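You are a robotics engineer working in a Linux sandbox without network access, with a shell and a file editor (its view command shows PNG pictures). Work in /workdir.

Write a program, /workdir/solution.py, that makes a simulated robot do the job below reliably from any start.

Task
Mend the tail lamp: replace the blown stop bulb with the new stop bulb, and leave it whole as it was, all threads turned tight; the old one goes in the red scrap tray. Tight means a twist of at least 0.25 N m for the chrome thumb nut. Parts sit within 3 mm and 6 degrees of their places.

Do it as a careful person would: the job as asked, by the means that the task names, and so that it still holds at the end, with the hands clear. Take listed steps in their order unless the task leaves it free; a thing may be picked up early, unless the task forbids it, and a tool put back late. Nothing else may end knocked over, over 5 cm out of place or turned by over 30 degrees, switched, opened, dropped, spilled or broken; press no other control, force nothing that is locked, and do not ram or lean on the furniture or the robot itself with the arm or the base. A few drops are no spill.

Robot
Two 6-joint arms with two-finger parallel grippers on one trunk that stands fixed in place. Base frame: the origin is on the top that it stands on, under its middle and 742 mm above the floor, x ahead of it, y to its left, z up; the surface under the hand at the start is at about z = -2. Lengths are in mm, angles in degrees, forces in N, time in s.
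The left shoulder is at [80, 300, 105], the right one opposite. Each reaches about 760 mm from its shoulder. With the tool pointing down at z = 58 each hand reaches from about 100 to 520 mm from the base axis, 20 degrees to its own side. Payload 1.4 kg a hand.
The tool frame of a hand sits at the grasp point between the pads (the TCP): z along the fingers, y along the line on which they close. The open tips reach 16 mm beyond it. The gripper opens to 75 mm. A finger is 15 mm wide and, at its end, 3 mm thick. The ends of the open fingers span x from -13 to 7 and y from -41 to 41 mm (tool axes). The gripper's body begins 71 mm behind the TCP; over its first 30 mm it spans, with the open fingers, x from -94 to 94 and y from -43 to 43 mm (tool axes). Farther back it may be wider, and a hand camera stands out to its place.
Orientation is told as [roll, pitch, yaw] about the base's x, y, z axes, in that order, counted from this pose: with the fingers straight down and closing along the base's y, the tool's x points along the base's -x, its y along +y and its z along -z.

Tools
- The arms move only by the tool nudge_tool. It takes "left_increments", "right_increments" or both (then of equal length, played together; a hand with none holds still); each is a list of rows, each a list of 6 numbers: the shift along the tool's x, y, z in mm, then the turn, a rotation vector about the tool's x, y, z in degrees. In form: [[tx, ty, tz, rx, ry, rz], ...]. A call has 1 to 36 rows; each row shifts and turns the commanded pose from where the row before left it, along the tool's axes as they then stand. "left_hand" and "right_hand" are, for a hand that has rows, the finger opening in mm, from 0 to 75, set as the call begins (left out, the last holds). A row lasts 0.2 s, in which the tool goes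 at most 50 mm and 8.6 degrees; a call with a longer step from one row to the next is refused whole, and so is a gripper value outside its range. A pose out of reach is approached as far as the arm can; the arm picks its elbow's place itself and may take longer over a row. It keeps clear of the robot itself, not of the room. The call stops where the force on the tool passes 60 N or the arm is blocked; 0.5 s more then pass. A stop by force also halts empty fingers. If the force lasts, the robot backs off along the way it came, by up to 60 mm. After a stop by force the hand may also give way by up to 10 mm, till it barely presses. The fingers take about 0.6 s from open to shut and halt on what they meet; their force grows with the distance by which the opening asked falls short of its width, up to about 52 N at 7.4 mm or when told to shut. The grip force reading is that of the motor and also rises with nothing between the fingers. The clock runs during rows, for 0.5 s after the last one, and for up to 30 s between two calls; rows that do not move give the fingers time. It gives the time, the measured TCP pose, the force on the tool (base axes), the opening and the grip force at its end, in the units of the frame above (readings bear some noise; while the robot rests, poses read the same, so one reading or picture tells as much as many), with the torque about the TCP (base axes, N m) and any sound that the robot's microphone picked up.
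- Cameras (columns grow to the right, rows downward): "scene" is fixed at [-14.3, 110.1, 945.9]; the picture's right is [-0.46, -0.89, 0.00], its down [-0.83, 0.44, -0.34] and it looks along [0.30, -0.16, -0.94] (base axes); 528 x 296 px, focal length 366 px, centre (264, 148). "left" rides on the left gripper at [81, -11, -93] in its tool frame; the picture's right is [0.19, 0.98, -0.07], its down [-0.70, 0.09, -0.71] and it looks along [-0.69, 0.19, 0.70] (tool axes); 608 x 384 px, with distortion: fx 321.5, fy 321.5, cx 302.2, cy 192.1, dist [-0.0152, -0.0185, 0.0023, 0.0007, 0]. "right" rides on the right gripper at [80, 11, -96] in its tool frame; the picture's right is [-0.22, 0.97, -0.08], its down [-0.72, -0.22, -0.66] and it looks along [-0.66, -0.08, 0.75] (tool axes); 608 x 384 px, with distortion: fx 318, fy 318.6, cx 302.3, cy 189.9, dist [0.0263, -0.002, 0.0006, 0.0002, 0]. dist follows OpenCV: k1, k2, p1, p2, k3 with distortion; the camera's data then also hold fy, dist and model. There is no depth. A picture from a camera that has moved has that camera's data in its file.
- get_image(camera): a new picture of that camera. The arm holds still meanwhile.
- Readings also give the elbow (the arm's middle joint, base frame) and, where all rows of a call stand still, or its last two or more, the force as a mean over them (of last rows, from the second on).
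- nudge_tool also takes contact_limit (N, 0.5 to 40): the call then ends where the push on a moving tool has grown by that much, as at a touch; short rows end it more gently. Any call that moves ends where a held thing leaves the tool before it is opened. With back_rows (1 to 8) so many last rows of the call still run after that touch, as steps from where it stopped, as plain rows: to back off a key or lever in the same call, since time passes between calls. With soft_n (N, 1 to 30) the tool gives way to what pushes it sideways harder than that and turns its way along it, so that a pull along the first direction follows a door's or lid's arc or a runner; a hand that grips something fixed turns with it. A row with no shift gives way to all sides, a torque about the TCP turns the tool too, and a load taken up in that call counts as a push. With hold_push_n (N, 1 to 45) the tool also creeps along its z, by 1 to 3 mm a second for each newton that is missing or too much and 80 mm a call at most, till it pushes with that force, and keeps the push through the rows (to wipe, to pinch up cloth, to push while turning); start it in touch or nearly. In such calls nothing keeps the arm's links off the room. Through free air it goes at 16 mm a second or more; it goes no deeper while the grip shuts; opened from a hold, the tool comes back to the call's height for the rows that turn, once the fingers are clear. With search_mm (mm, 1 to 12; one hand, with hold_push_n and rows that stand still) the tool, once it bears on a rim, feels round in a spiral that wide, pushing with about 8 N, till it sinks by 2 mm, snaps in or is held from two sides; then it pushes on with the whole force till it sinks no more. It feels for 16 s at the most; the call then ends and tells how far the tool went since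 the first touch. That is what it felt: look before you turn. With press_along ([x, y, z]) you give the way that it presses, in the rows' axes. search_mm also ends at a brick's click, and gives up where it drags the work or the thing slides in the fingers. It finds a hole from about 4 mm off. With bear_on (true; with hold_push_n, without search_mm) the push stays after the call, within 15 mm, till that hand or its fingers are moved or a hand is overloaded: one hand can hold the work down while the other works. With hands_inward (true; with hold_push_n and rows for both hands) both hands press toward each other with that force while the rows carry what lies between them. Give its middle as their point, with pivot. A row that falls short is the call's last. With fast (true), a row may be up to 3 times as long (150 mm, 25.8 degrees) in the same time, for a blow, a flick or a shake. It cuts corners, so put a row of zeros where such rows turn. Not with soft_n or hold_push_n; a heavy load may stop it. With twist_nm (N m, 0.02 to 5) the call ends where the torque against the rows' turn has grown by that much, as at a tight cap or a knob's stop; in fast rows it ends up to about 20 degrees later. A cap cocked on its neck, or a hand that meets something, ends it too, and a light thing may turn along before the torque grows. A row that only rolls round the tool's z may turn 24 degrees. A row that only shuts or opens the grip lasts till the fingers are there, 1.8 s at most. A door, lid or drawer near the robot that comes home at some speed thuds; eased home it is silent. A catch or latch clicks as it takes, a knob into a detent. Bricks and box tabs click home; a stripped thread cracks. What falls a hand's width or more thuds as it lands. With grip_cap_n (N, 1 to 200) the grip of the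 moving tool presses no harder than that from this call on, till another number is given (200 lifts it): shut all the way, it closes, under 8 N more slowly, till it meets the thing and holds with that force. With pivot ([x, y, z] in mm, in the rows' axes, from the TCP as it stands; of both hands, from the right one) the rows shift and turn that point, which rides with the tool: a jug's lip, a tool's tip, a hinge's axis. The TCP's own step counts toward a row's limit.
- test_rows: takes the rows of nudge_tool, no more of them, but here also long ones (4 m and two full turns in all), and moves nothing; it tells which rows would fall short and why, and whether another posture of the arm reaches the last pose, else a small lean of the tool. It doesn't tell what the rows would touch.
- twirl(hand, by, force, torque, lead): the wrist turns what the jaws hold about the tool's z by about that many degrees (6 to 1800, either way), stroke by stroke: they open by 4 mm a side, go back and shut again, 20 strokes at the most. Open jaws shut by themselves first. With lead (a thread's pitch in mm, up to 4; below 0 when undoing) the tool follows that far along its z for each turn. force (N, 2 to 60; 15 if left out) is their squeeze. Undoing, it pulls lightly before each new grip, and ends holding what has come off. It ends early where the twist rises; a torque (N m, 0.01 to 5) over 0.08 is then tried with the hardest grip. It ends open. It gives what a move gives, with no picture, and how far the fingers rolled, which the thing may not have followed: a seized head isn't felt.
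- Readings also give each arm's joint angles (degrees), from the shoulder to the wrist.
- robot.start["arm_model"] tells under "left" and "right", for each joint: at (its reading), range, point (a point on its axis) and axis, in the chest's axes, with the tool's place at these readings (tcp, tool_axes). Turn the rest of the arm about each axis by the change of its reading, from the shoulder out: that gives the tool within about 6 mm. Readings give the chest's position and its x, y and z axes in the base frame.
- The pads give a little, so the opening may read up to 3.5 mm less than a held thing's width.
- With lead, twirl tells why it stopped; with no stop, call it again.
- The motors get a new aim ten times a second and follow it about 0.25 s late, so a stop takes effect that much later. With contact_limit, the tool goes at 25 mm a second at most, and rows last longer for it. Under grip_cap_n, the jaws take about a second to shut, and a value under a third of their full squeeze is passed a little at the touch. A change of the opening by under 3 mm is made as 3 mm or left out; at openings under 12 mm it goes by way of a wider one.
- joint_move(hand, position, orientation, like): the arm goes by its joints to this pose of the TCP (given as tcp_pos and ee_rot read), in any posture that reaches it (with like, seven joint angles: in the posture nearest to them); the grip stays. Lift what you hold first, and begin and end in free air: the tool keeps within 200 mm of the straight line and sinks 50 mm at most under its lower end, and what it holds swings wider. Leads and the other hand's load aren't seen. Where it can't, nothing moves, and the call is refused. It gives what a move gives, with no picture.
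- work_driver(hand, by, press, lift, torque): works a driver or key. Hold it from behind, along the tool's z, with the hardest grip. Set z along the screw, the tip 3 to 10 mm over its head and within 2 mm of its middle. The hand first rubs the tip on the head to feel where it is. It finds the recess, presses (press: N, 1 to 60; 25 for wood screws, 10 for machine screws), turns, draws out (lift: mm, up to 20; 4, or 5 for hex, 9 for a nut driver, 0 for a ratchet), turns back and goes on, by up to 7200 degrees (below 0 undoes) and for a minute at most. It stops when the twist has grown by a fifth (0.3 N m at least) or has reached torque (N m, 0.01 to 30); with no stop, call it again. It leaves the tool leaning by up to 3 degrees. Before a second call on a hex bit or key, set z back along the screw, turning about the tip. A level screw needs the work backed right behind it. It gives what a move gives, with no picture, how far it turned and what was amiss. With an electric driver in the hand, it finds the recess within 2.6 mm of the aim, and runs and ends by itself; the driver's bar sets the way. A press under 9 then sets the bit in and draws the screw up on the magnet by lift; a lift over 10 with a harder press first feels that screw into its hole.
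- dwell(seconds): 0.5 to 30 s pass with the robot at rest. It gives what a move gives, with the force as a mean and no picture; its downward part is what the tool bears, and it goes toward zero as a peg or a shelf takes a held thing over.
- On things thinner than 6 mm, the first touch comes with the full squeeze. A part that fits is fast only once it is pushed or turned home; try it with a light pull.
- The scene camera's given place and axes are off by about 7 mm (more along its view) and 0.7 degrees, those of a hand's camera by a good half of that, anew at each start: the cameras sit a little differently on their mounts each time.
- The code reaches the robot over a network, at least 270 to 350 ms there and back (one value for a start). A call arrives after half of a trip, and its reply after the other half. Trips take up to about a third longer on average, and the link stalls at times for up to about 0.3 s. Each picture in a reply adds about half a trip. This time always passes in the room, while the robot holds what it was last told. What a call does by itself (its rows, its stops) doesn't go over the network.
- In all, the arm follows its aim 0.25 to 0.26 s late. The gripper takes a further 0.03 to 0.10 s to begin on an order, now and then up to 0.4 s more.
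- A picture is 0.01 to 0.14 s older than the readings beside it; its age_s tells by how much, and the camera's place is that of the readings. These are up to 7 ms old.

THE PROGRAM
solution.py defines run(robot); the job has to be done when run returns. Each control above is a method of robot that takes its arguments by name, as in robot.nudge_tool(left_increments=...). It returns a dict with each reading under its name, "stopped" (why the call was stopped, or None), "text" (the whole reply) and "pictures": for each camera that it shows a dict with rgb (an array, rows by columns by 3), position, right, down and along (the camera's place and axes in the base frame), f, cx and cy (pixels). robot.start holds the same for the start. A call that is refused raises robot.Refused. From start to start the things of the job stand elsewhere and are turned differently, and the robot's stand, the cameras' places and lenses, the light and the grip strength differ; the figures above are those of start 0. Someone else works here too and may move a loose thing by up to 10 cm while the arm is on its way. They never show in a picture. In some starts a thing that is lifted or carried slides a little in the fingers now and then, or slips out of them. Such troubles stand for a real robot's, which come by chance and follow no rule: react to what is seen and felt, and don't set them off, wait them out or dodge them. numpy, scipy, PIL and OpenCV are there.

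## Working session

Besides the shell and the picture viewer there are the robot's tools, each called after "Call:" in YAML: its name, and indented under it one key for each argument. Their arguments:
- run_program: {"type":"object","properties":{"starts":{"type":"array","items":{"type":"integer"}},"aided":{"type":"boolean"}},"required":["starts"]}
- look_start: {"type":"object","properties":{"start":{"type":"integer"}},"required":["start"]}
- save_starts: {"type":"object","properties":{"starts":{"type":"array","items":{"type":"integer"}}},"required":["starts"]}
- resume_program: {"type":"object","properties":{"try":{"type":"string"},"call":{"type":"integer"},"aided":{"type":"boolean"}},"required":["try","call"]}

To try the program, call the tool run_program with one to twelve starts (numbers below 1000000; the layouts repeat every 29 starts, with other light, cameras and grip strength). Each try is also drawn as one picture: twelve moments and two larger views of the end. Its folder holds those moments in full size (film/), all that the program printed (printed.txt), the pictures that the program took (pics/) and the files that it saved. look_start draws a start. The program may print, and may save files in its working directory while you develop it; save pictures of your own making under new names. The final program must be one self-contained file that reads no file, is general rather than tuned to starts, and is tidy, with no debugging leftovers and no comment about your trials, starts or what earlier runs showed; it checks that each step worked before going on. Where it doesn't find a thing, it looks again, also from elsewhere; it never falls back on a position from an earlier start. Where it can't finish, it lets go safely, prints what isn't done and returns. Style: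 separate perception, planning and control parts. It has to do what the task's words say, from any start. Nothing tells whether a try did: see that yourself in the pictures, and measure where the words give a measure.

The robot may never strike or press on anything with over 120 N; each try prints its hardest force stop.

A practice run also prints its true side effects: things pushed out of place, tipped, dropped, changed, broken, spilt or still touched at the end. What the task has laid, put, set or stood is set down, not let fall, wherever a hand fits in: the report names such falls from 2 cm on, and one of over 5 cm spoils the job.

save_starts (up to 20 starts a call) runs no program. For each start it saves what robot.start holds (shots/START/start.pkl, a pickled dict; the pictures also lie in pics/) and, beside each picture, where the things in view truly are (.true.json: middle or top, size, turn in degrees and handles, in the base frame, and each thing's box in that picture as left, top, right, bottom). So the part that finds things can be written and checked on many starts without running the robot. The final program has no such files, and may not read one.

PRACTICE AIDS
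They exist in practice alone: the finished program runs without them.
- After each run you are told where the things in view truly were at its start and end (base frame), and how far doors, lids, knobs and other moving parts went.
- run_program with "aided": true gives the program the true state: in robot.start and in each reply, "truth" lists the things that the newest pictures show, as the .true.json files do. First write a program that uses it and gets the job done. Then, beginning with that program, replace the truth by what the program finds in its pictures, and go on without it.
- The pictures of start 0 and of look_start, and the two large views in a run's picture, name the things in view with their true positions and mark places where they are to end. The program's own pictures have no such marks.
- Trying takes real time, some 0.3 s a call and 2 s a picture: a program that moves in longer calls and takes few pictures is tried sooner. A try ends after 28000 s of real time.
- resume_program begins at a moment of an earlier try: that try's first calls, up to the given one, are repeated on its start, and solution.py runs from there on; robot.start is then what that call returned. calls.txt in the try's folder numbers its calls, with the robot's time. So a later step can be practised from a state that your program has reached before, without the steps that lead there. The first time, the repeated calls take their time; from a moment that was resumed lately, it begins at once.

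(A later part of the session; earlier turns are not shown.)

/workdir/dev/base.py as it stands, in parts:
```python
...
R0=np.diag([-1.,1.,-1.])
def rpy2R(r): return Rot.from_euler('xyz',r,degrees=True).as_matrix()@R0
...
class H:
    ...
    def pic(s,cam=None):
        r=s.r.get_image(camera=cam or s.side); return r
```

```bash
cd /workdir; ls runs/003_start0 runs/003_start0/pics runs/003_start0/film; cut -c1-260 runs/003_start0/printed.txt | head -75; head -5 runs/003_start0/calls.txt | cut -c1-200
```

```text
runs/003_start0:
calls.txt
film
film.png
pics
printed.txt
solution.py

runs/003_start0/film:
00_0s.png
01_6s.png
02_11s.png
03_16s.png
04_22s.png
05_28s.png
06_34s.png
07_39s.png
08_44s.png
09_50s.png
10_55s.png
11_59s.png

runs/003_start0/pics:
000_left.json
000_left.png
000_right.json
000_right.png
000_scene.json
000_scene.png
002_right.json
002_right.png
004_right.json
004_right.png
007_right.json
007_right.png
009_right.json
009_right.png
011_right.json
011_right.png
014_right.json
014_right.png
016_right.json
016_right.png
018_right.json
018_right.png
021_right.json
021_right.png
023_right.json
023_right.png
026_right.json
026_right.png
028_right.json
028_right.png
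031_right.json
031_right.png
['Refused', 'start']
[{'name': 'amber tail lens', 'centre': [274.0, -56.0, 64.0], 'size': [75.0, 50.0, 37.0], 'yaw': -83.0, 'tilt': 0, 'foot_top_z': [46.0, 82.0]}, {'name': 'red tail lens', 'centre': [283.0, -133.0, 64.0], 'size': [75.0, 50.0, 37.0], 'yaw': -83.0, 'tilt': 0, 'foot
go [ 330 -250  220] [0 0 0] |t 1.4 [369.2, -276.6, 157.3] [0.4, 1.3, 0.2] F [1.5, -0.6, -0.5] T [0.03, -0.01, 0.03] w 75.0 0.0 stop None []
time_s: 1.4
left_tcp_pos: [398.5, 295.4, 120.4]
left_ee_rot: [-0.3, 0.5, 0.1]
left_force: [-1.0, -0.5, 0.5]
left_torque: [0.05, 0.01, 0.03]
left_gripper_width: 75.0
left_finger_force: 0.1
left_joint angles: [0.5, 25.4, 0.0, 74.6, 80.6, 89.6, 0.6]
left_elbow: [193.1, 298.9, 344.1]
right_tcp_pos: [369.2, -276.6, 157.3]
right_ee_rot: [0.4, 1.3, 0.2]
right_force: [1.5, -0.6, -0.5]
right_torque: [0.03, -0.01, 0.03]
right_gripper_width: 75.0
right_finger_force: 0.0
right_joint angles: [3.6, 20.2, 0.0, 73.6, 87.5, 89.5, 3.4]
right_elbow: [171.0, -293.1, 353.1]
right hand out of reach, approached as far as the arm can: row 3 (row 3: joint 4 at its end (1 is at the shoulder); short by 24.0 mm and 0.0 degrees)
right joints allow a turn about the tool's z of: [120.0, -120.0]
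chest position: [-0.0, 0.2, 105.1]
chest axes: [[1.0, 0.0, 0.0], [0.0, 1.0, 0.0], [0.0, 0.0, 1.0]]
taken
dict_keys(['stopped', 'text', 'taken', 'truth', 'pictures'])
go [ 400 -110  210] [  0 -15   0] |t 3.9 [390.6, -148.0, 201.0] [0.6, -12.2, -0.1] F [-5.5, -3.0, -4.6] T [0.03, -0.02, 0.06] w 75.0 0.0 stop None []
go [400 -10 210] [  0 -15   0] |t 5.5 [390.2, -130.5, 200.1] [0.7, -12.6, 0.1] F [-5.7, -3.6, -4.3] T [0.06, -0.06, 0.05] w 75.0 0.0 stop None []
go [400 100 210] [  0 -15   0] |t 7.2 [391.9, -111.8, 198.7] [0.6, -13.6, -0.2] F [2.9, 0.9, 1.7] T [0.0, 0.11, 0.06] w 75.0 0.1 stop None []
go [440 100 300] [  0 -15   0] |t 8.8 [391.5, -109.6, 199.0] [0.7, -13.6, -0.2] F [-3.2, -2.1, -2.8] T [0.02, 0.02, 0.06] w 75.0 0.1 stop None []
go [440 -10 300] [  0 -15   0] |t 10.6 [391.7, -107.8, 199.1] [0.8, -13.9, 0.0] F [-1.3, -1.8, -0.4] T [-0.02, 0.0, 0.03] w 75.0 0.0 stop None []
go [ 440 -110  300] [  0 -15   0] |t 12.4 [392.5, -107.6, 200.7] [0.9, -14.1, -0.1] F [-6.2, -4.1, -5.4] T [0.03, -0.05, -0.01] w 75.0 0.1 stop None []
go [260 -95 200] [ 0 20  0] |t 14.0 [391.1, -107.5, 198.5] [0.8, -13.7, 0.0] F [1.7, -0.1, 1.2] T [-0.03, 0.0, 0.0] w 75.0 0.0 stop None []
go [279 -95 130] [0 0 7] |t 16.5 [279.5, -97.9, 130.2] [-0.3, 0.2, 6.8] F [3.5, 3.1, 1.8] T [-0.04, 0.06, 0.04] w 75.0 0.1 stop None []
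go [ 292 -205  110] [0 0 7] |t 18.7 [290.1, -204.1, 109.8] [-0.5, 0.3, 6.5] F [3.1, 2.4, 1.5] T [-0.08, 0.01, -0.04] w 75.0 0.1 stop None []
go [266  16 110] [0 0 7] |t 21.8 [265.6, 18.0, 114.1] [0.9, -0.5, 7.4] F [-1.8, -4.2, -0.9] T [0.02, -0.04, 0.02] w 75.0 0.0 stop None []
go [266  16 130] [ 0  0 97] |t 25.7 [265.5, 15.9, 125.7] [0.6, 0.4, 96.5] F [4.8, 6.8, 2.6] T [-0.05, 0.05, -0.03] w 75.0 0.0 stop None []
go [279 -95 130] [ 0  0 97] |t 28.0 [277.3, -93.1, 132.9] [0.1, 0.3, 97.3] F [2.6, 4.2, 1.3] T [0.01, 0.03, -0.05] w 75.0 0.0 stop None []
[{'name': 'amber tail lens', 'centre': [274.0, -56.0, 64.0], 'size': [75.0, 50.0, 37.0], 'yaw': -83.0, 'tilt': 0, 'foot_top_z': [46.0, 82.0]}, {'name': 'red tail lens', 'centre': [283.0, -133.0, 64.0], 'size': [75.0, 50.0, 37.0], 'yaw': -83.0, 'tilt': 0, 'foot
zero |t 29.9 [277.2, -93.2, 132.9] [0.2, 0.3, 97.3] F [1.5, 2.5, 2.6] T [0.01, 0.03, -0.01] w 75.0 0.1 stop None []
zero |t 31.1 [277.2, -93.2, 132.9] [0.2, 0.3, 97.3] F [1.3, 3.7, 1.0] T [0.01, 0.06, -0.03] w 75.0 0.0 stop None []
zero |t 32.5 [277.2, -93.2, 132.9] [0.2, 0.3, 97.3] F [1.2, 2.2, 0.7] T [-0.03, 0.04, -0.04] w 75.0 0.1 stop None []
x+1 |t 33.6 [277.7, -93.5, 132.9] [0.2, 0.3, 97.3] F [0.9, 2.9, 1.9] T [-0.02, 0.07, -0.01] w 75.0 0.2 stop None []
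x+1 |t 34.6 [277.4, -94.8, 132.3] [0.2, 0.3, 97.3] F [1.2, 2.1, 1.5] T [-0.02, 0.04, -0.02] w 75.0 0.2 stop None []
x+1 |t 35.8 [277.7, -95.3, 131.9] [0.2, 0.3, 97.3] F [1.4, 2.6, 1.3] T [0.01, 0.01, -0.01] w 75.0 0.0 stop None []
x+1 |t 36.9 [277.8, -96.4, 132.4] [0.1, 0.3, 97.3] F [1.9, 2.1, 1.9] T [-0.02, 0.01, -0.06] w 75.0 0.1 stop None []
x+1 |t 38.0 [278.1, -98.4, 131.8] [0.2, 0.3, 97.3] F [1.6, 1.6, 0.3] T [0.0, 0.06, -0.02] w 75.0 0.0 stop None []
x+1 |t 39.0 [277.8, -99.9, 131.4] [0.2, 0.4, 97.3] F [0.5, 1.9, 0.4] T [-0.01, -0.01, -0.03] w 75.0 0.1 stop None []
x-1 |t 40.1 [277.6, -99.7, 131.5] [0.2, 0.4, 97.3] F [1.6, 1.0, -0.8] T [-0.03, 0.01, 0.01] w 75.0 0.1 stop None []
x-1 |t 41.1 [277.9, -99.0, 131.7] [0.1, 0.1, 97.3] F [2.3, 2.6, 0.0] T [-0.03, 0.03, -0.01] w 75.0 0.0 stop None []
x-1 |t 42.2 [277.7, -98.9, 131.7] [0.1, 0.1, 97.4] F [0.1, 0.1, -0.3] T [-0.04, 0.01, 0.01] w 75.0 0.1 stop None []
x-1 |t 43.3 [277.6, -98.7, 131.7] [0.1, 0.1, 97.4] F [-0.6, -0.8, -0.9] T [-0.01, 0.02, -0.02] w 75.0 0.2 stop None []
x-1 |t 44.4 [277.2, -98.1, 131.4] [0.1, 0.1, 97.5] F [-1.1, -1.7, -1.3] T [0.0, 0.02, 0.0] w 75.0 0.0 stop None []
x-1 |t 45.5 [276.9, -97.8, 131.5] [0.1, 0.1, 97.5] F [-0.4, -1.0, -0.8] T [-0.01, 0.02, 0.02] w 75.0 0.0 stop None []
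z-1 |t 46.6 [277.0, -97.8, 131.5] [0.1, 0.1, 97.5] F [0.6, -1.2, -2.2] T [-0.03, -0.02, 0.03] w 75.0 0.1 stop None []
z-1 |t 47.7 [278.0, -96.7, 133.2] [-0.2, -0.1, 97.5] F [-1.3, -1.2, -1.5] T [0.01, 0.02, 0.04] w 75.0 0.1 stop None []
z-1 |t 48.8 [278.5, -96.4, 135.2] [-0.3, -0.2, 97.5] F [-1.1, -0.5, -2.5] T [0.01, -0.03, 0.01] w 75.0 0.1 stop None []
z-1 |t 49.8 [278.6, -96.2, 136.0] [-0.3, -0.3, 97.5] F [-1.5, -1.4, -1.3] T [0.01, -0.08, 0.02] w 75.0 0.1 stop None []
z-1 |t 50.9 [278.6, -95.9, 137.2] [-0.4, -0.3, 97.6] F [-0.9, -1.4, -2.3] T [0.03, -0.03, -0.01] w 75.0 0.1 stop None []
z-1 |t 52.0 [279.0, -96.0, 138.3] [-0.4, -0.3, 97.6] F [-0.5, -2.2, -1.9] T [0.02, 0.0, 0.02] w 75.0 0.1 stop None []
z+1 |t 53.1 [279.1, -95.9, 138.3] [-0.5, -0.4, 97.6] F [0.2, -0.8, 0.0] T [0.02, -0.03, 0.03] w 75.0 0.0 stop None []
z+1 |t 54.2 [279.2, -95.9, 138.2] [-0.5, -0.4, 97.6] F [0.7, -0.6, 0.4] T [-0.01, -0.01, 0.01] w 75.0 0.0 stop None []
z+1 |t 55.3 [279.3, -95.6, 138.1] [-0.5, -0.4, 97.6] F [0.3, -0.3, 0.1] T [-0.02, 0.0, -0.01] w 75.0 0.1 stop None []
z+1 |t 56.3 [279.0, -95.6, 137.2] [-0.5, -0.4, 97.6] F [1.3, 0.5, 1.6] T [-0.01, 0.0, -0.01] w 75.0 0.0 stop None []
z+1 |t 57.4 [279.1, -95.4, 136.6] [-0.5, -0.4, 97.6] F [0.2, 0.8, 1.9] T [-0.02, 0.0, -0.02] w 75.0 0.0 stop None []
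z+1 |t 58.5 [279.0, -95.6, 135.7] [-0.5, -0.4, 97.5] F [-0.2, -0.3, 1.7] T [-0.03, 0.03, 0.01] w 75.0 0.0 stop None []
Traceback (most recent call last):
  File "solution.py", line 67, in run
    R.jm([300,-200,200],[0,0,0]); print(R.last['text'])
    ~~~~^^^^^^^^^^^^^^^^^^^^^^^^
  File "solution.py", line 31, in jm
1 1.4 s nudge_tool
2 1.8 s get_image
3 3.9 s nudge_tool
4 4.2 s get_image
5 5.5 s nudge_tool
```

```bash
cd /workdir; cat > dev/mont.py <<'EOF'
import sys,cv2,numpy as np,os
out=sys.argv[1]; cols=int(sys.argv[2]); sc=float(sys.argv[3]); fs=sys.argv[4:]
ims=[]
for f in fs:
    crop=None
    if ':' in f: f,c=f.split(':'); crop=list(map(int,c.split(',')))
    im=cv2.imread(f)
    if crop: im=im[crop[1]:crop[3],crop[0]:crop[2]]
    im=cv2.resize(im,None,fx=sc,fy=sc,interpolation=cv2.INTER_CUBIC if sc>1 else cv2.INTER_AREA)
    cv2.putText(im,os.path.basename(f)[:-4],(3,14),0,0.45,(0,255,255),1); ims.append(im)
h=max(i.shape[0] for i in ims); w=max(i.shape[1] for i in ims)
ims=[cv2.copyMakeBorder(i,0,h-i.shape[0],0,w-i.shape[1],0) for i in ims]
while len(ims)%cols: ims.append(np.zeros_like(ims[0]))
cv2.imwrite(out,np.vstack([np.hstack(ims[i:i+cols]) for i in range(0,len(ims),cols)]))
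EOF
P=runs/003_start0/pics; python3 dev/mont.py dev/m.png 2 1.4 $P/016_right.png $P/021_right.png $P/023_right.png $P/026_right.png $P/028_right.png $P/031_right.png
```

```text
(no output)
```

View /workdir/dev/m.png

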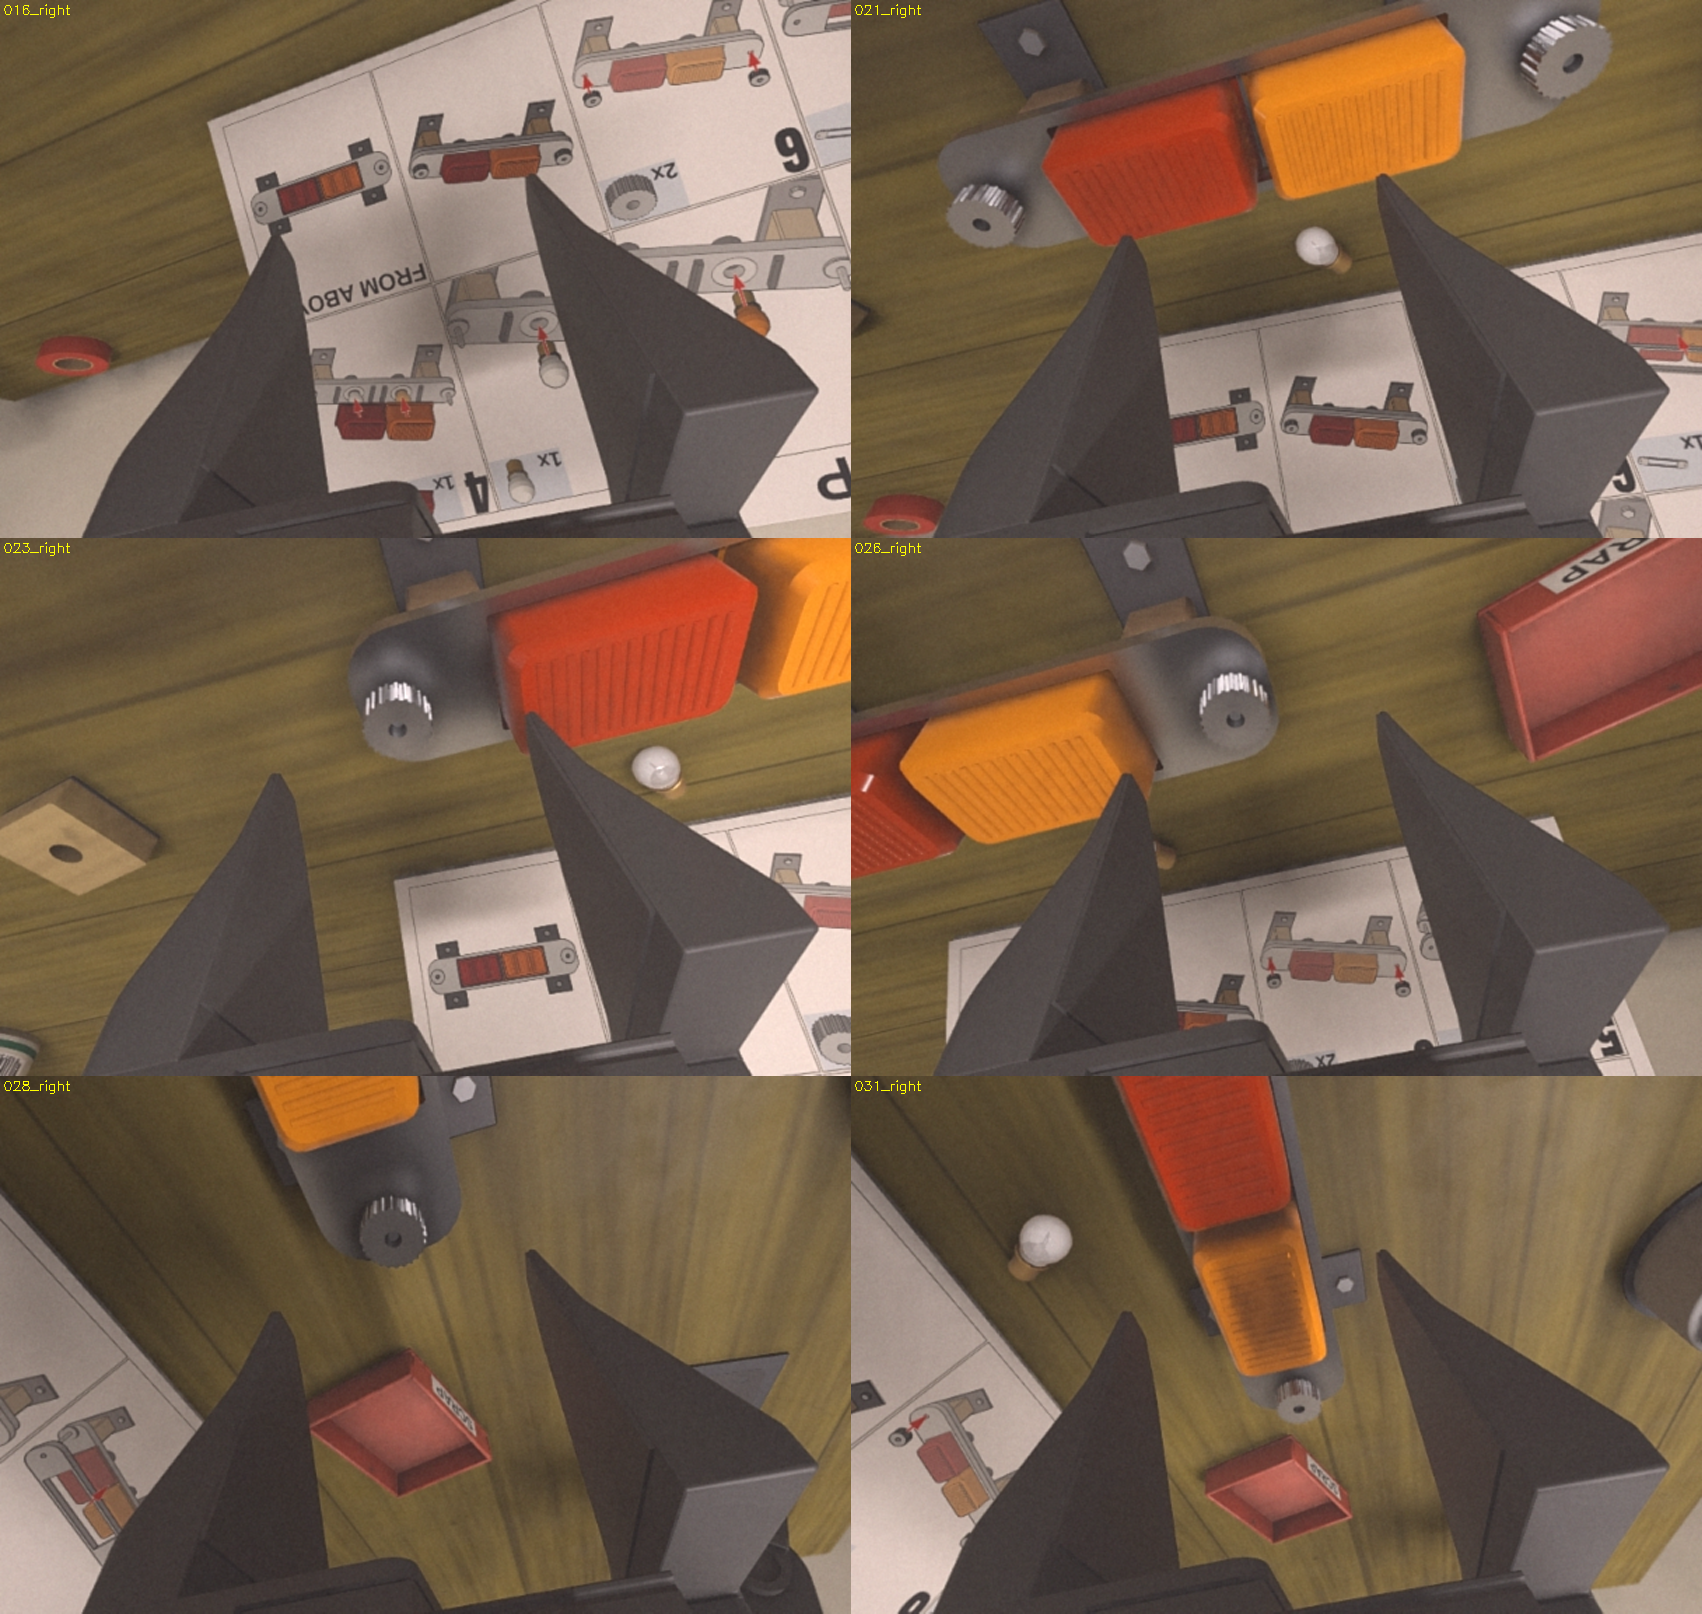

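```bash
cd /workdir; cat > dev/k1.py <<'EOF'
import pickle,json,numpy as np
np.set_printoptions(precision=2,suppress=True,linewidth=150)
for i in [0,1,2,3]:
    d=pickle.load(open(f'shots/{i}/start.pkl','rb'))
    for s in ['left','right']:
        m=d['arm_model'][s]; P=np.array(m['point']); A=np.array(m['axis']); t=np.array(m['tcp'])
        # closest point of axis5 and axis6
        M=np.c_[A[5],-A[6]]; u=np.linalg.lstsq(M,P[6]-P[5],rcond=None)[0]; W=P[5]+u[0]*A[5]; W2=P[6]+u[1]*A[6]
        el=lambda v: np.degrees(np.arctan2(np.hypot(v[0],v[1])*np.sign(v[0]),v[2]))
        at=np.array(m['at'])
        a1=el(P[3]-P[1]); a2=el(P[4]-P[3]); a3=el(W-P[4])%360
        print(i,s,P[0],P[1],np.linalg.norm(P[3]-P[1]).round(2),np.linalg.norm(P[4]-P[3]).round(2),np.linalg.norm(W-P[4]).round(2),np.linalg.norm(t-W).round(2),np.linalg.norm(W-W2).round(2),np.array([a1-at[1],a2-a1-at[3],a3-a2-at[4]]),d['chest position'])
for i in range(40):
    t={th['name']:th for th in json.load(open(f'shots/{i}/pics/000_scene.true.json'))['things']}
    ns=[th for th in json.load(open(f'shots/{i}/pics/000_scene.true.json'))['things'] if 'nut' in th['name']]
    s=t['chrome lamp surround']; z0=t['red scrap tray']['foot_top_z'][0]
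    print(i,s['size'][0],'z0',z0,'amber-red',np.array(t['amber tail lens']['centre'])-t['red tail lens']['centre'],t['red tail lens']['size'],np.array(t['red tail lens']['foot_top_z'])-z0,np.array(s['foot_top_z'])-z0,[(n['size'][0],n['size'][2],n['foot_top_z'][0]-s['foot_top_z'][1],n['yaw']-s['yaw']) for n in ns], np.linalg.norm(np.array(ns[0]['centre'])-ns[-1]['centre']).round(1))
for i in range(29):
    t={th['name']:th for th in json.load(open(f'shots/{i}/pics/000_scene.true.json'))['things']}
    print(i,[(k[:6],[int(x) for x in t[k]['centre'][:2]],[int(x) for x in t[k]['size']],int(t[k]['yaw'])) for k in ['tail lamp leaflet','insulating tape roll','bearing grease tub','primer aerosol'] if k in t])
EOF
python3 dev/k1.py
```

```text
0 left [ 60.  300.  -40.9] [ 80.  299.8   0. ] 264.05 252.17 73.96 172.04 0.02 [  0.   -13.75  13.72] [-0.0, 0.2, 105.1]
0 right [  60.  -300.   -40.9] [  80.  -299.8    0. ] 264.04 252.21 74.0 172.02 0.02 [  0.01 -13.77  13.76] [-0.0, 0.2, 105.1]
1 left [ 60.  300.  -40.9] [ 80.  299.8   0. ] 264.04 252.21 73.99 171.98 0.05 [  0.01 -13.77  13.79] [0.1, 0.0, 105.1]
1 right [  60.  -300.   -40.9] [  80.  -299.8    0. ] 264.08 252.2 74.0 172.03 0.08 [  0.   -13.77  13.75] [0.1, 0.0, 105.1]
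2 left [ 60.  300.  -40.9] [ 80.  299.8   0. ] 264.01 252.17 74.02 171.97 0.02 [  0.   -13.77  13.71] [-0.1, -0.1, 104.9]
2 right [  60.  -300.   -40.9] [  80.  -299.8    0. ] 264.04 252.16 74.03 171.99 0.02 [  0.01 -13.78  13.76] [-0.1, -0.1, 104.9]
3 left [ 60.  300.  -40.9] [ 79.6 295.8   0. ] 264.03 252.23 74.08 172.02 0.01 [ -0.01 -13.75  13.77] [0.3, 0.0, 104.9]
3 right [  60.  -300.   -40.9] [  80.  -299.8    0. ] 264.04 252.2 74.02 172.02 0.05 [  0.   -13.77  13.79] [0.3, 0.0, 104.9]
0 252.0 z0 -2.0 amber-red [-9. 77.  0.] [75.0, 50.0, 37.0] [48. 84.] [51. 60.] [(24.0, 14.0, 0.0, 0.0), (24.0, 14.0, 1.0, 27.0)] 222.5
1 265.0 z0 -3.0 amber-red [10. 80.  0.] [79.0, 53.0, 38.0] [51. 89.] [54. 63.] [(25.0, 15.0, 0.0, 147.0), (25.0, 15.0, 0.0, 0.0)] 233.9
2 254.0 z0 -6.0 amber-red [ 1. 77.  0.] [76.0, 50.0, 37.0] [48. 85.] [51. 60.] [(24.0, 15.0, 1.0, 43.0)] 0.0
3 271.0 z0 -6.0 amber-red [-18.  81.   0.] [81.0, 54.0, 39.0] [52. 91.] [55. 65.] [(26.0, 16.0, 1.0, -100.0), (26.0, 16.0, 0.0, 203.0)] 240.2
4 257.0 z0 -4.0 amber-red [-5. 78.  0.] [77.0, 51.0, 37.0] [49. 86.] [52. 61.] [(25.0, 15.0, 2.0, -68.0), (25.0, 15.0, 0.0, 0.0)] 227.5
5 243.0 z0 -3.0 amber-red [-3. 74.  0.] [72.0, 48.0, 35.0] [46. 81.] [49. 57.] [(23.0, 14.0, 1.0, 239.0), (23.0, 14.0, 1.0, 265.0)] 215.1
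6 280.0 z0 -1.0 amber-red [13. 84.  0.] [83.0, 56.0, 41.0] [53. 94.] [57. 66.] [(27.0, 16.0, 0.0, 139.0), (27.0, 16.0, 0.0, 0.0)] 247.9
7 246.0 z0 -8.0 amber-red [-1. 75.  0.] [73.0, 49.0, 36.0] [46. 82.] [49. 58.] [(23.0, 14.0, 1.0, 220.0), (23.0, 14.0, 0.0, 124.0)] 218.0
8 268.0 z0 -5.0 amber-red [21. 79.  0.] [80.0, 53.0, 39.0] [51. 90.] [54. 63.] [(26.0, 15.0, 0.0, 0.0), (26.0, 15.0, 0.0, 0.0)] 237.7
9 252.0 z0 -3.0 amber-red [ 1. 77.  0.] [75.0, 50.0, 37.0] [48. 84.] [51. 59.] [(24.0, 14.0, 1.0, 184.0), (24.0, 14.0, 0.0, 0.0)] 223.1
10 249.0 z0 -6.0 amber-red [18. 74.  0.] [74.0, 49.0, 36.0] [47. 83.] [50. 59.] [(24.0, 14.0, 0.0, 213.0), (24.0, 14.0, 1.0, -66.0)] 220.2
11 255.0 z0 -2.0 amber-red [ 1. 78.  0.] [76.0, 51.0, 37.0] [49. 86.] [52. 60.] [(24.0, 15.0, 1.0, -26.0), (24.0, 15.0, 2.0, 165.0)] 225.1
12 245.0 z0 -4.0 amber-red [-13.  74.   0.] [73.0, 49.0, 36.0] [47. 82.] [50. 58.] [(23.0, 14.0, 0.0, 0.0), (23.0, 14.0, 0.0, 0.0)] 217.2
13 281.0 z0 -10.0 amber-red [ 4. 85.  0.] [84.0, 56.0, 41.0] [54. 95.] [57. 67.] [(27.0, 16.0, 0.0, 0.0), (27.0, 16.0, 1.0, -26.0)] 249.4
14 276.0 z0 -10.0 amber-red [-1. 84.  0.] [82.0, 55.0, 40.0] [53. 93.] [56. 66.] [(26.0, 16.0, 1.0, 52.0), (26.0, 16.0, 0.0, 0.0)] 244.1
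15 246.0 z0 -2.0 amber-red [ 1. 75.  0.] [73.0, 49.0, 36.0] [47. 82.] [50. 58.] [(24.0, 14.0, 2.0, 11.0), (24.0, 14.0, 2.0, 20.0)] 219.0
16 284.0 z0 -8.0 amber-red [-10.  86.   0.] [84.0, 56.0, 41.0] [54. 95.] [57. 67.] [(27.0, 16.0, 2.0, 194.0), (27.0, 16.0, 1.0, 68.0)] 251.7
17 264.0 z0 -6.0 amber-red [ 4. 81.  0.] [79.0, 52.0, 38.0] [50. 89.] [53. 63.] [(25.0, 15.0, 1.0, -71.0), (25.0, 15.0, 0.0, 0.0)] 234.3
18 248.0 z0 -9.0 amber-red [ 6. 75.  0.] [74.0, 49.0, 36.0] [48. 84.] [51. 59.] [(24.0, 14.0, 2.0, -80.0), (24.0, 14.0, 2.0, 244.0)] 219.9
19 256.0 z0 -3.0 amber-red [20. 76.  0.] [76.0, 51.0, 37.0] [49. 86.] [52. 61.] [(24.0, 15.0, 0.0, 0.0), (24.0, 15.0, 1.0, -33.0)] 226.6
20 256.0 z0 -1.0 amber-red [ 9. 78.  0.] [76.0, 51.0, 37.0] [49. 86.] [52. 61.] [(24.0, 15.0, 1.0, -3.0), (24.0, 15.0, 0.0, 0.0)] 226.5
21 243.0 z0 -7.0 amber-red [10. 74.  0.] [72.0, 48.0, 35.0] [46. 81.] [49. 57.] [(23.0, 14.0, 1.0, 241.0), (23.0, 14.0, 2.0, 265.0)] 215.8
22 281.0 z0 -8.0 amber-red [-49.  71.   0.] [84.0, 56.0, 41.0] [54. 95.] [57. 67.] [(27.0, 16.0, 2.0, 173.0), (27.0, 16.0, 0.0, 0.0)] 248.8
23 258.0 z0 -7.0 amber-red [-9. 78.  0.] [77.0, 51.0, 37.0] [49. 86.] [52. 61.] [(25.0, 15.0, 0.0, 255.0), (25.0, 15.0, 0.0, -80.0)] 228.6
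24 266.0 z0 -7.0 amber-red [10. 81.  0.] [79.0, 53.0, 39.0] [50. 89.] [53. 63.] [(25.0, 15.0, 0.0, 275.0), (25.0, 15.0, 0.0, 0.0)] 234.8
25 270.0 z0 -6.0 amber-red [ 7. 82.  0.] [81.0, 54.0, 39.0] [52. 91.] [55. 65.] [(26.0, 15.0, 1.0, 270.0), (26.0, 15.0, 1.0, 185.0)] 239.8
26 266.0 z0 -5.0 amber-red [10. 81.  0.] [79.0, 53.0, 39.0] [51. 89.] [54. 63.] [(25.0, 15.0, 0.0, 87.0), (25.0, 15.0, 0.0, 108.0)] 235.7
27 247.0 z0 -10.0 amber-red [-13.  74.   0.] [74.0, 49.0, 36.0] [47. 83.] [50. 59.] [(24.0, 14.0, 0.0, 0.0), (24.0, 14.0, 0.0, 0.0)] 219.3
28 260.0 z0 -3.0 amber-red [56. 57.  0.] [78.0, 52.0, 38.0] [49. 87.] [53. 61.] [(25.0, 15.0, 1.0, 224.0), (25.0, 15.0, 1.0, 170.0)] 230.5
29 252.0 z0 -2.0 amber-red [-9. 77.  0.] [75.0, 50.0, 37.0] [48. 84.] [51. 60.] [(24.0, 14.0, 0.0, 0.0), (24.0, 14.0, 1.0, 27.0)] 222.5
30 265.0 z0 -3.0 amber-red [10. 80.  0.] [79.0, 53.0, 38.0] [51. 89.] [54. 63.] [(25.0, 15.0, 0.0, 147.0), (25.0, 15.0, 0.0, 0.0)] 233.9
31 254.0 z0 -6.0 amber-red [ 1. 77.  0.] [76.0, 50.0, 37.0] [48. 85.] [51. 60.] [(24.0, 15.0, 0.0, 0.0), (24.0, 15.0, 1.0, 43.0)] 225.0
32 271.0 z0 -6.0 amber-red [-18.  81.   0.] [81.0, 54.0, 39.0] [52. 91.] [55. 65.] [(26.0, 16.0, 1.0, -100.0), (26.0, 16.0, 0.0, 203.0)] 240.2
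33 257.0 z0 -4.0 amber-red [-5. 78.  0.] [77.0, 51.0, 37.0] [49. 86.] [52. 61.] [(25.0, 15.0, 2.0, -68.0), (25.0, 15.0, 0.0, 0.0)] 227.5
34 243.0 z0 -3.0 amber-red [-3. 74.  0.] [72.0, 48.0, 35.0] [46. 81.] [49. 57.] [(23.0, 14.0, 1.0, 239.0), (23.0, 14.0, 1.0, 265.0)] 215.1
35 280.0 z0 -1.0 amber-red [13. 84.  0.] [83.0, 56.0, 41.0] [53. 94.] [57. 66.] [(27.0, 16.0, 0.0, 139.0), (27.0, 16.0, 0.0, 0.0)] 247.9
36 246.0 z0 -8.0 amber-red [-1. 75.  0.] [73.0, 49.0, 36.0] [46. 82.] [49. 58.] [(23.0, 14.0, 1.0, 220.0), (23.0, 14.0, 0.0, 124.0)] 218.0
37 268.0 z0 -5.0 amber-red [21. 79.  0.] [80.0, 53.0, 39.0] [51. 90.] [54. 63.] [(26.0, 15.0, 0.0, 0.0), (26.0, 15.0, 0.0, 0.0)] 237.7
38 252.0 z0 -3.0 amber-red [ 1. 77.  0.] [75.0, 50.0, 37.0] [48. 84.] [51. 59.] [(24.0, 14.0, 1.0, 184.0), (24.0, 14.0, 0.0, 0.0)] 223.1
39 249.0 z0 -6.0 amber-red [18. 74.  0.] [74.0, 49.0, 36.0] [47. 83.] [50. 59.] [(24.0, 14.0, 0.0, 213.0), (24.0, 14.0, 1.0, -66.0)] 220.2
0 [('tail l', [550, -3], [452, 207, 286], -86), ('bearin', [500, 569], [94, 94, 88], -101), ('primer', [636, -671], [69, 69, 212], -141)]
1 [('tail l', [466, 80], [416, 191, 263], -88), ('insula', [455, -453], [62, 62, 18], -87), ('bearin', [612, 607], [98, 98, 79], -17), ('primer', [437, -555], [60, 60, 201], -100)]
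2 [('tail l', [512, 213], [415, 190, 262], -96), ('insula', [567, -338], [69, 69, 20], -104), ('primer', [608, -448], [63, 63, 196], -87)]
3 [('tail l', [492, 232], [413, 189, 261], -72), ('insula', [613, -240], [67, 67, 18], -56), ('primer', [619, -351], [69, 69, 202], -42)]
4 [('tail l', [497, -83], [398, 183, 252], -90), ('insula', [595, -515], [64, 64, 19], -85), ('bearin', [553, 624], [89, 89, 82], -78), ('primer', [578, -627], [61, 61, 185], -94)]
5 [('tail l', [508, 119], [434, 199, 274], -104), ('insula', [631, -335], [70, 70, 20], -94), ('primer', [656, -425], [59, 59, 195], -116)]
6 [('tail l', [442, 236], [391, 179, 247], -85), ('insula', [439, -357], [64, 64, 20], 49), ('primer', [401, -461], [59, 59, 187], -122)]
7 [('tail l', [543, -59], [416, 191, 263], -107), ('insula', [661, -450], [68, 68, 21], -82), ('bearin', [640, 546], [92, 92, 89], -12), ('primer', [669, -643], [64, 64, 182], -74)]
8 [('tail l', [608, 116], [393, 180, 248], -107), ('insula', [432, -418], [68, 68, 19], 50), ('primer', [443, -563], [60, 60, 209], -135)]
9 [('tail l', [551, -127], [402, 184, 254], -82), ('insula', [570, -464], [67, 67, 18], 101), ('bearin', [578, 612], [94, 94, 84], -46), ('primer', [600, -592], [65, 65, 197], -51)]
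10 [('tail l', [572, -127], [432, 198, 273], -98), ('insula', [473, -627], [72, 72, 20], -144), ('bearin', [716, 451], [96, 96, 82], -76)]
11 [('tail l', [479, 152], [400, 183, 253], -84), ('insula', [576, -417], [72, 72, 18], -76), ('primer', [568, -519], [61, 61, 199], -145)]
12 [('tail l', [536, -32], [412, 189, 260], -76), ('bearin', [472, 543], [95, 95, 89], -15)]
13 [('tail l', [499, -11], [439, 201, 277], -87), ('insula', [565, -525], [68, 68, 18], -141), ('bearin', [635, 578], [95, 95, 82], -34), ('primer', [619, -657], [64, 64, 192], -149)]
14 [('tail l', [600, -163], [394, 181, 249], -89), ('insula', [611, -504], [69, 69, 18], -128), ('bearin', [592, 607], [91, 91, 84], -78), ('primer', [656, -653], [63, 63, 209], -92)]
15 [('tail l', [494, 112], [404, 185, 255], -95), ('insula', [599, -409], [66, 66, 19], -65), ('bearin', [552, 663], [90, 90, 85], -69), ('primer', [563, -531], [63, 63, 189], -110)]
16 [('tail l', [480, -14], [446, 205, 282], -86), ('insula', [707, -449], [67, 67, 18], -74), ('bearin', [526, 614], [87, 87, 88], -87), ('primer', [650, -556], [63, 63, 194], -83)]
17 [('tail l', [430, -9], [391, 179, 247], -92), ('insula', [516, -547], [62, 62, 20], -41), ('bearin', [544, 578], [97, 97, 84], -86), ('primer', [502, -642], [69, 69, 187], -72)]
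18 [('tail l', [522, -57], [401, 184, 253], -105), ('insula', [540, -444], [67, 67, 20], -84), ('bearin', [614, 614], [98, 98, 80], -65), ('primer', [492, -586], [69, 69, 189], -54)]
19 [('tail l', [556, -181], [413, 189, 261], -109), ('insula', [523, -601], [65, 65, 19], -126), ('bearin', [731, 420], [90, 90, 89], -115)]
20 [('tail l', [538, 221], [429, 197, 271], -78), ('insula', [507, -363], [69, 69, 20], -143), ('bearin', [640, 656], [89, 89, 80], -27), ('primer', [527, -518], [59, 59, 190], -132)]
21 [('tail l', [578, 8], [414, 190, 261], -85), ('insula', [558, -426], [66, 66, 20], 138), ('primer', [611, -512], [59, 59, 203], -83)]
22 [('tail l', [512, -6], [428, 196, 270], -45), ('insula', [785, -354], [71, 71, 19], 143), ('bearin', [216, 589], [91, 91, 88], -63)]
23 [('tail l', [525, 50], [419, 192, 265], -102), ('insula', [659, -431], [63, 63, 18], -60), ('bearin', [493, 626], [97, 97, 80], -5)]
24 [('tail l', [543, -29], [447, 205, 282], -101), ('insula', [500, -573], [68, 68, 18], -95), ('bearin', [671, 484], [89, 89, 87], -115), ('primer', [565, -662], [61, 61, 184], -79)]
25 [('tail l', [610, 63], [405, 186, 256], -94), ('insula', [557, -458], [65, 65, 19], -112), ('primer', [543, -548], [64, 64, 193], -63)]
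26 [('tail l', [502, -188], [450, 206, 284], -107), ('insula', [500, -600], [64, 64, 20], -94)]
27 [('tail l', [444, 105], [421, 193, 266], -77), ('insula', [666, -295], [66, 66, 20], -43), ('primer', [632, -421], [61, 61, 202], -61)]
28 [('tail l', [412, -113], [406, 186, 256], -116), ('insula', [196, -504], [66, 66, 20], -111), ('primer', [102, -633], [60, 60, 199], -147)]
```

```bash
cd /workdir; cat > dev/kin.py <<'EOF'
L1,L2,L3,L4,EL=264.04,252.2,74.0,172.0,13.77
QLO=np.array([-148,-88,2,-88,2,-118.]); QHI=np.array([173,118,175,88,178,118.])
def rx(a): c,s=np.cos(np.radians(a)),np.sin(np.radians(a)); return np.array([[1,0,0],[0,c,-s],[0,s,c]])
def ry(a): c,s=np.cos(np.radians(a)),np.sin(np.radians(a)); return np.array([[c,0,s],[0,1,0],[-s,0,c]])
def rz(a): c,s=np.cos(np.radians(a)),np.sin(np.radians(a)); return np.array([[c,-s,0],[s,c,0],[0,0,1]])
def fk(side,q):
    s=1 if side=='right' else -1
    a=np.radians([q[1],q[1]+q[2]-EL,q[1]+q[2]+q[3]]); L=np.array([L1,L2,L3])
    R=rz(s*q[0])@ry(q[1]+q[2]+q[3]-180)@rx(-s*(q[4]-90))@rz(-s*q[5])@R0
    W=np.array([60,-300*s,105])+rz(s*q[0])@[20+L@np.sin(a),0,L@np.cos(a)]
    return W+L4*R[:,2],R
def ik(side,p,R):
    s=1 if side=='right' else -1
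    W=np.array(p)-L4*R[:,2]-[60,-300*s,105]
    h=np.degrees(np.arctan2(W[1],W[0])); M=rz(-h)@R@R0
    b=np.degrees(np.arctan2(M[0,2],M[2,2])); c=np.degrees(np.arcsin(-M[1,2])); d=np.degrees(np.arctan2(M[1,0],M[1,1]))
    a3=180+b
    r=np.hypot(W[0],W[1])-20-L3*np.sin(np.radians(a3)); z=W[2]-L3*np.cos(np.radians(a3))
    ce=(r*r+z*z-L1*L1-L2*L2)/(2*L1*L2)
    if abs(ce)>1: return None
    e=np.arccos(ce); a1=np.degrees(np.arctan2(r,z)-np.arctan2(L2*np.sin(e),L1+L2*ce)); q3=np.degrees(e)+EL
    return np.array([s*h,a1,q3,a3-a1-q3,90-s*c,-s*d])
def margin(side,p,R):
    q=ik(side,p,R)
    return -99 if q is None else min((q-QLO).min(),(QHI-q).min())
EOF
cat > dev/e2.py <<'EOF'
def run(robot):
    R=H(robot,'right'); L=H(robot,'left')
    def go(A,p,r,pic=True):
        m=margin(A.side,p,rpy2R(r))
        if m<1: print('skip',p,r,m); return
        A.last=robot.dwell(seconds=0.5)
        A.go(p,r)
        if pic: A.pic()
    go(R,[350,-250,140],[0,-10,0],0)
    go(R,[380,-200,220],[0,-35,10],0)
    go(R,[420,-130,250],[0,-35,10])
    go(R,[420,-10,250],[0,-35,20])
    go(R,[460,-10,270],[0,-40,20])
    go(R,[470,-90,260],[0,-35,15])
    go(R,[430,-10,160],[0,-35,20])
    go(R,[350,-150,160],[0,-20,20],0)
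    go(R,[380,-90,70],[0,0,60])
    go(R,[393,-70,45],[0,0,60])
    go(R,[393,-65,35],[0,0,97])
    go(R,[393,-65,45],[0,0,140])
    go(R,[393,-65,45],[0,0,0])
    go(R,[393,-65,120],[0,0,0],0)
    go(R,[300,-100,130],[0,0,0],0)
    go(L,[300,200,200],[0,-50,-70])
    go(R,[300,-100,130],[0,0,90],0); L.pic()
    go(R,[300,-250,130],[0,0,0],0)
    go(L,[420,130,250],[0,-35,-10])
    go(L,[460,60,260],[0,-40,-10])
    go(L,[430,120,160],[0,-35,-10])
EOF
cat dev/base.py dev/kin.py dev/e2.py > solution.py
python3 -c "
exec(open('solution.py').read())
print(fk('left',[0.49,25.36,74.57,80.56,89.65,0.57]))
for s in ['left','right']:
  p,R=fk(s,[10,20,80,60,70,30]); print(ik(s,p,R))
"
```

```text
(array([442.59654493, 295.67719111, 114.49782055]), array([[-0.99996194, -0.0014483 , -0.00860378],
       [-0.00139639,  0.99998081, -0.00603526],
       [ 0.00861235, -0.00602301, -0.99994477]]))
[10. 20. 80. 60. 70. 30.]
[10. 20. 80. 60. 70. 30.]
```

Call:
run_program:
  starts: [0]
  aided: true

```text
start 0: the program ran to its end; ended at 82 s after 57 calls; force stops 0; side effects: none; picture: runs/004_start0/film.png
truly, at the start (base frame, mm): amber tail lens middle [274.0, -56.0, 64.0], turned -83.0 degrees; red tail lens middle [283.0, -133.0, 64.0], turned -83.0 degrees; chrome lamp surround middle [279.0, -95.0, 53.0], turned -83.0 degrees; new stop bulb middle [393.0, -65.0, 8.0], turned 97.0 degrees; chrome thumb nut middle [266.0, 16.0, 65.0], turned -83.0 degrees; chrome thumb nut middle [292.0, -205.0, 67.0], turned -56.0 degrees; red scrap tray inside top [293.0, 202.0, 2.0], turned -66.0 degrees; spares block middle [375.0, -409.0, 9.0], turned -71.0 degrees; red scrap tray middle [293.0, 202.0, 11.0], turned -66.0 degrees; bearing grease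 tub middle [500.0, 569.0, 42.0], turned -101.0 degrees; tail lamp leaflet middle [550.0, -3.0, 141.0], turned -86.0 degrees; primer aerosol middle [636.0, -671.0, 104.0], turned -141.0 degrees
truly, at the end (base frame, mm): amber tail lens middle [274.0, -56.0, 64.0], turned -83.0 degrees; red tail lens middle [283.0, -133.0, 64.0], turned -83.0 degrees; chrome lamp surround middle [279.0, -95.0, 53.0], turned -83.0 degrees; new stop bulb middle [393.0, -65.0, 8.0], turned 97.0 degrees; chrome thumb nut middle [266.0, 16.0, 65.0], turned -83.0 degrees; chrome thumb nut middle [292.0, -205.0, 67.0], turned -56.0 degrees; red scrap tray inside top [293.0, 202.0, 2.0], turned -66.0 degrees; tail lamp leaflet middle [550.0, -3.0, 141.0], turned -86.0 degrees; spares block middle [375.0, -409.0, 9.0], turned -71.0 degrees; red scrap tray middle [293.0, 202.0, 11.0], turned -66.0 degrees
0, -4.7, -4.2] T [0.03, -0.06, 0.01] w 75.0 0.0 stop None []
go [460 -10 270] [  0 -40  20] |t 16.0 [449.9, -7.0, 267.4] [0.5, -39.7, 19.5] F [-2.2, 0.0, -0.1] T [0.08, -0.04, -0.03] w 75.0 0.0 stop None []
go [470 -90 260] [  0 -35  15] |t 19.5 [471.0, -93.7, 250.2] [-1.2, -33.5, 15.3] F [5.4, 3.1, 4.3] T [0.0, 0.04, -0.03] w 75.0 0.1 stop None []
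go [430 -10 160] [  0 -35  20] |t 23.4 [429.9, -10.5, 165.6] [0.3, -35.2, 20.3] F [1.8, 0.8, 0.6] T [-0.04, 0.07, 0.05] w 75.0 0.2 stop None []
go [ 350 -150  160] [  0 -20  20] |t 27.4 [352.7, -148.6, 159.3] [-0.1, -20.9, 19.8] F [0.3, 1.6, 0.3] T [0.03, -0.03, -0.02] w 75.0 0.0 stop None []
go [380 -90  70] [ 0  0 60] |t 30.9 [377.1, -92.6, 73.8] [-0.1, 0.1, 59.7] F [-4.4, -3.9, -2.0] T [0.03, -0.04, -0.02] w 75.0 0.0 stop None []
go [393 -70  45] [ 0  0 60] |t 34.2 [390.7, -73.1, 43.7] [0.4, 0.6, 60.4] F [-3.8, -3.1, -1.1] T [-0.02, 0.02, 0.06] w 75.0 0.1 stop None []
go [393 -65  35] [ 0  0 97] |t 38.1 [394.2, -61.2, 28.1] [0.3, 0.2, 96.4] F [4.1, 3.4, 0.2] T [-0.01, 0.05, -0.07] w 75.0 0.1 stop None []
go [393 -65  45] [  0   0 140] |t 42.1 [394.1, -63.3, 45.6] [-0.2, 0.0, 140.1] F [-0.5, -0.7, -0.1] T [0.07, -0.04, -0.03] w 75.0 0.1 stop None []
go [393 -65  45] [0 0 0] |t 48.5 [392.0, -63.7, 45.7] [0.0, -0.1, 1.3] F [6.2, 3.3, 0.9] T [0.02, 0.05, 0.05] w 75.0 0.0 stop None []
go [393 -65 120] [0 0 0] |t 52.0 [391.0, -66.8, 115.8] [0.2, -0.2, 0.2] F [2.3, 1.5, -0.2] T [0.01, -0.04, 0.0] w 75.0 0.1 stop None []
go [ 300 -100  130] [0 0 0] |t 55.1 [301.8, -98.9, 131.0] [0.2, -0.1, -0.3] F [3.3, 2.3, 2.2] T [-0.02, 0.02, 0.02] w 75.0 0.0 stop None []
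go [300 200 200] [  0 -50 -70] |t 59.6 [301.8, 200.4, 201.8] [0.9, -49.8, -70.2] F [-1.6, -1.8, -1.1] T [0.05, -0.04, 0.05] w 75.0 0.0 stop None []
go [ 300 -100  130] [ 0  0 90] |t 64.9 [298.7, -100.7, 129.5] [-0.2, 0.1, 89.0] F [4.1, 3.2, 2.2] T [-0.03, 0.02, -0.03] w 75.0 0.1 stop None []
go [ 300 -250  130] [0 0 0] |t 70.2 [301.1, -249.6, 130.4] [-0.1, -0.1, 0.9] F [1.1, 0.1, 0.4] T [0.02, -0.03, 0.08] w 75.0 0.0 stop None []
go [420 130 250] [  0 -35 -10] |t 74.0 [417.9, 130.7, 248.8] [-0.6, -34.8, -10.4] F [-3.5, 3.0, -4.4] T [-0.04, -0.06, -0.07] w 75.0 0.1 stop None []
go [460  60 260] [  0 -40 -10] |t 77.4 [460.6, 60.3, 261.3] [0.0, -40.2, -9.9] F [-0.9, 2.6, -1.8] T [-0.02, -0.02, -0.06] w 75.0 0.0 stop None []
go [430 120 160] [  0 -35 -10] |t 81.4 [429.3, 117.7, 155.7] [0.6, -34.1, -9.6] F [4.3, -2.9, 1.8] T [0.06, 0.07, 0.05] w 75.0 0.0 stop None []
```

```bash
cd /workdir; python3 - <<'EOF'
import pickle,numpy as np
for i in [0,1,2]:
    d=pickle.load(open(f'shots/{i}/start.pkl','rb'))
    for s in ['left','right']:
        m=d['arm_model'][s]; P=np.array(m['point']); A=np.array(m['axis']); t=np.array(m['tcp'])
        M=np.c_[A[5],-A[6]]; u=np.linalg.lstsq(M,P[6]-P[5],rcond=None)[0]; W=P[5]+u[0]*A[5]
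        print(np.round(np.array(m['tool_axes'])@(t-W),2))
EOF
P=runs/004_start0/pics; ls $P/*.png | xargs -n1 basename | tr '\n' ' '; python3 - <<'EOF'
import cv2,numpy as np,glob
fs=sorted(glob.glob('/workdir/runs/004_start0/pics/*.png'))[3:]
sel=[fs[i] for i in [2,3,-2,-1]]
ims=[cv2.resize(cv2.imread(f)[::-1,::-1],None,fx=1.5,fy=1.5,interpolation=cv2.INTER_CUBIC) for f in sel]
cv2.imwrite('/workdir/dev/m.png',np.vstack([np.hstack(ims[:2]),np.hstack(ims[2:])]))
sel=[fs[i] for i in [5,6,7,8,9,10,11]][1:]
ims=[cv2.resize(cv2.imread(f),None,fx=1.3,fy=1.3,interpolation=cv2.INTER_CUBIC) for f in sel]
cv2.imwrite('/workdir/dev/m2.png',np.vstack([np.hstack(ims[:2]),np.hstack(ims[2:4]),np.hstack(ims[4:6])]))
EOF
```

```text
[4.3970e+01 2.0000e-02 1.6632e+02]
[ 4.402e+01 -4.000e-02  1.663e+02]
[4.3950e+01 6.0000e-02 1.6628e+02]
[ 4.4010e+01 -2.0000e-02  1.6631e+02]
[ 4.4050e+01 -3.0000e-02  1.6623e+02]
[4.3980e+01 1.0000e-02 1.6627e+02]
000_left.png 000_right.png 000_scene.png 008_right.png 012_right.png 015_right.png 019_right.png 023_right.png 029_right.png 033_right.png 036_right.png 040_right.png 044_right.png 052_left.png 056_left.png 063_left.png 066_left.png 070_left.png 
```

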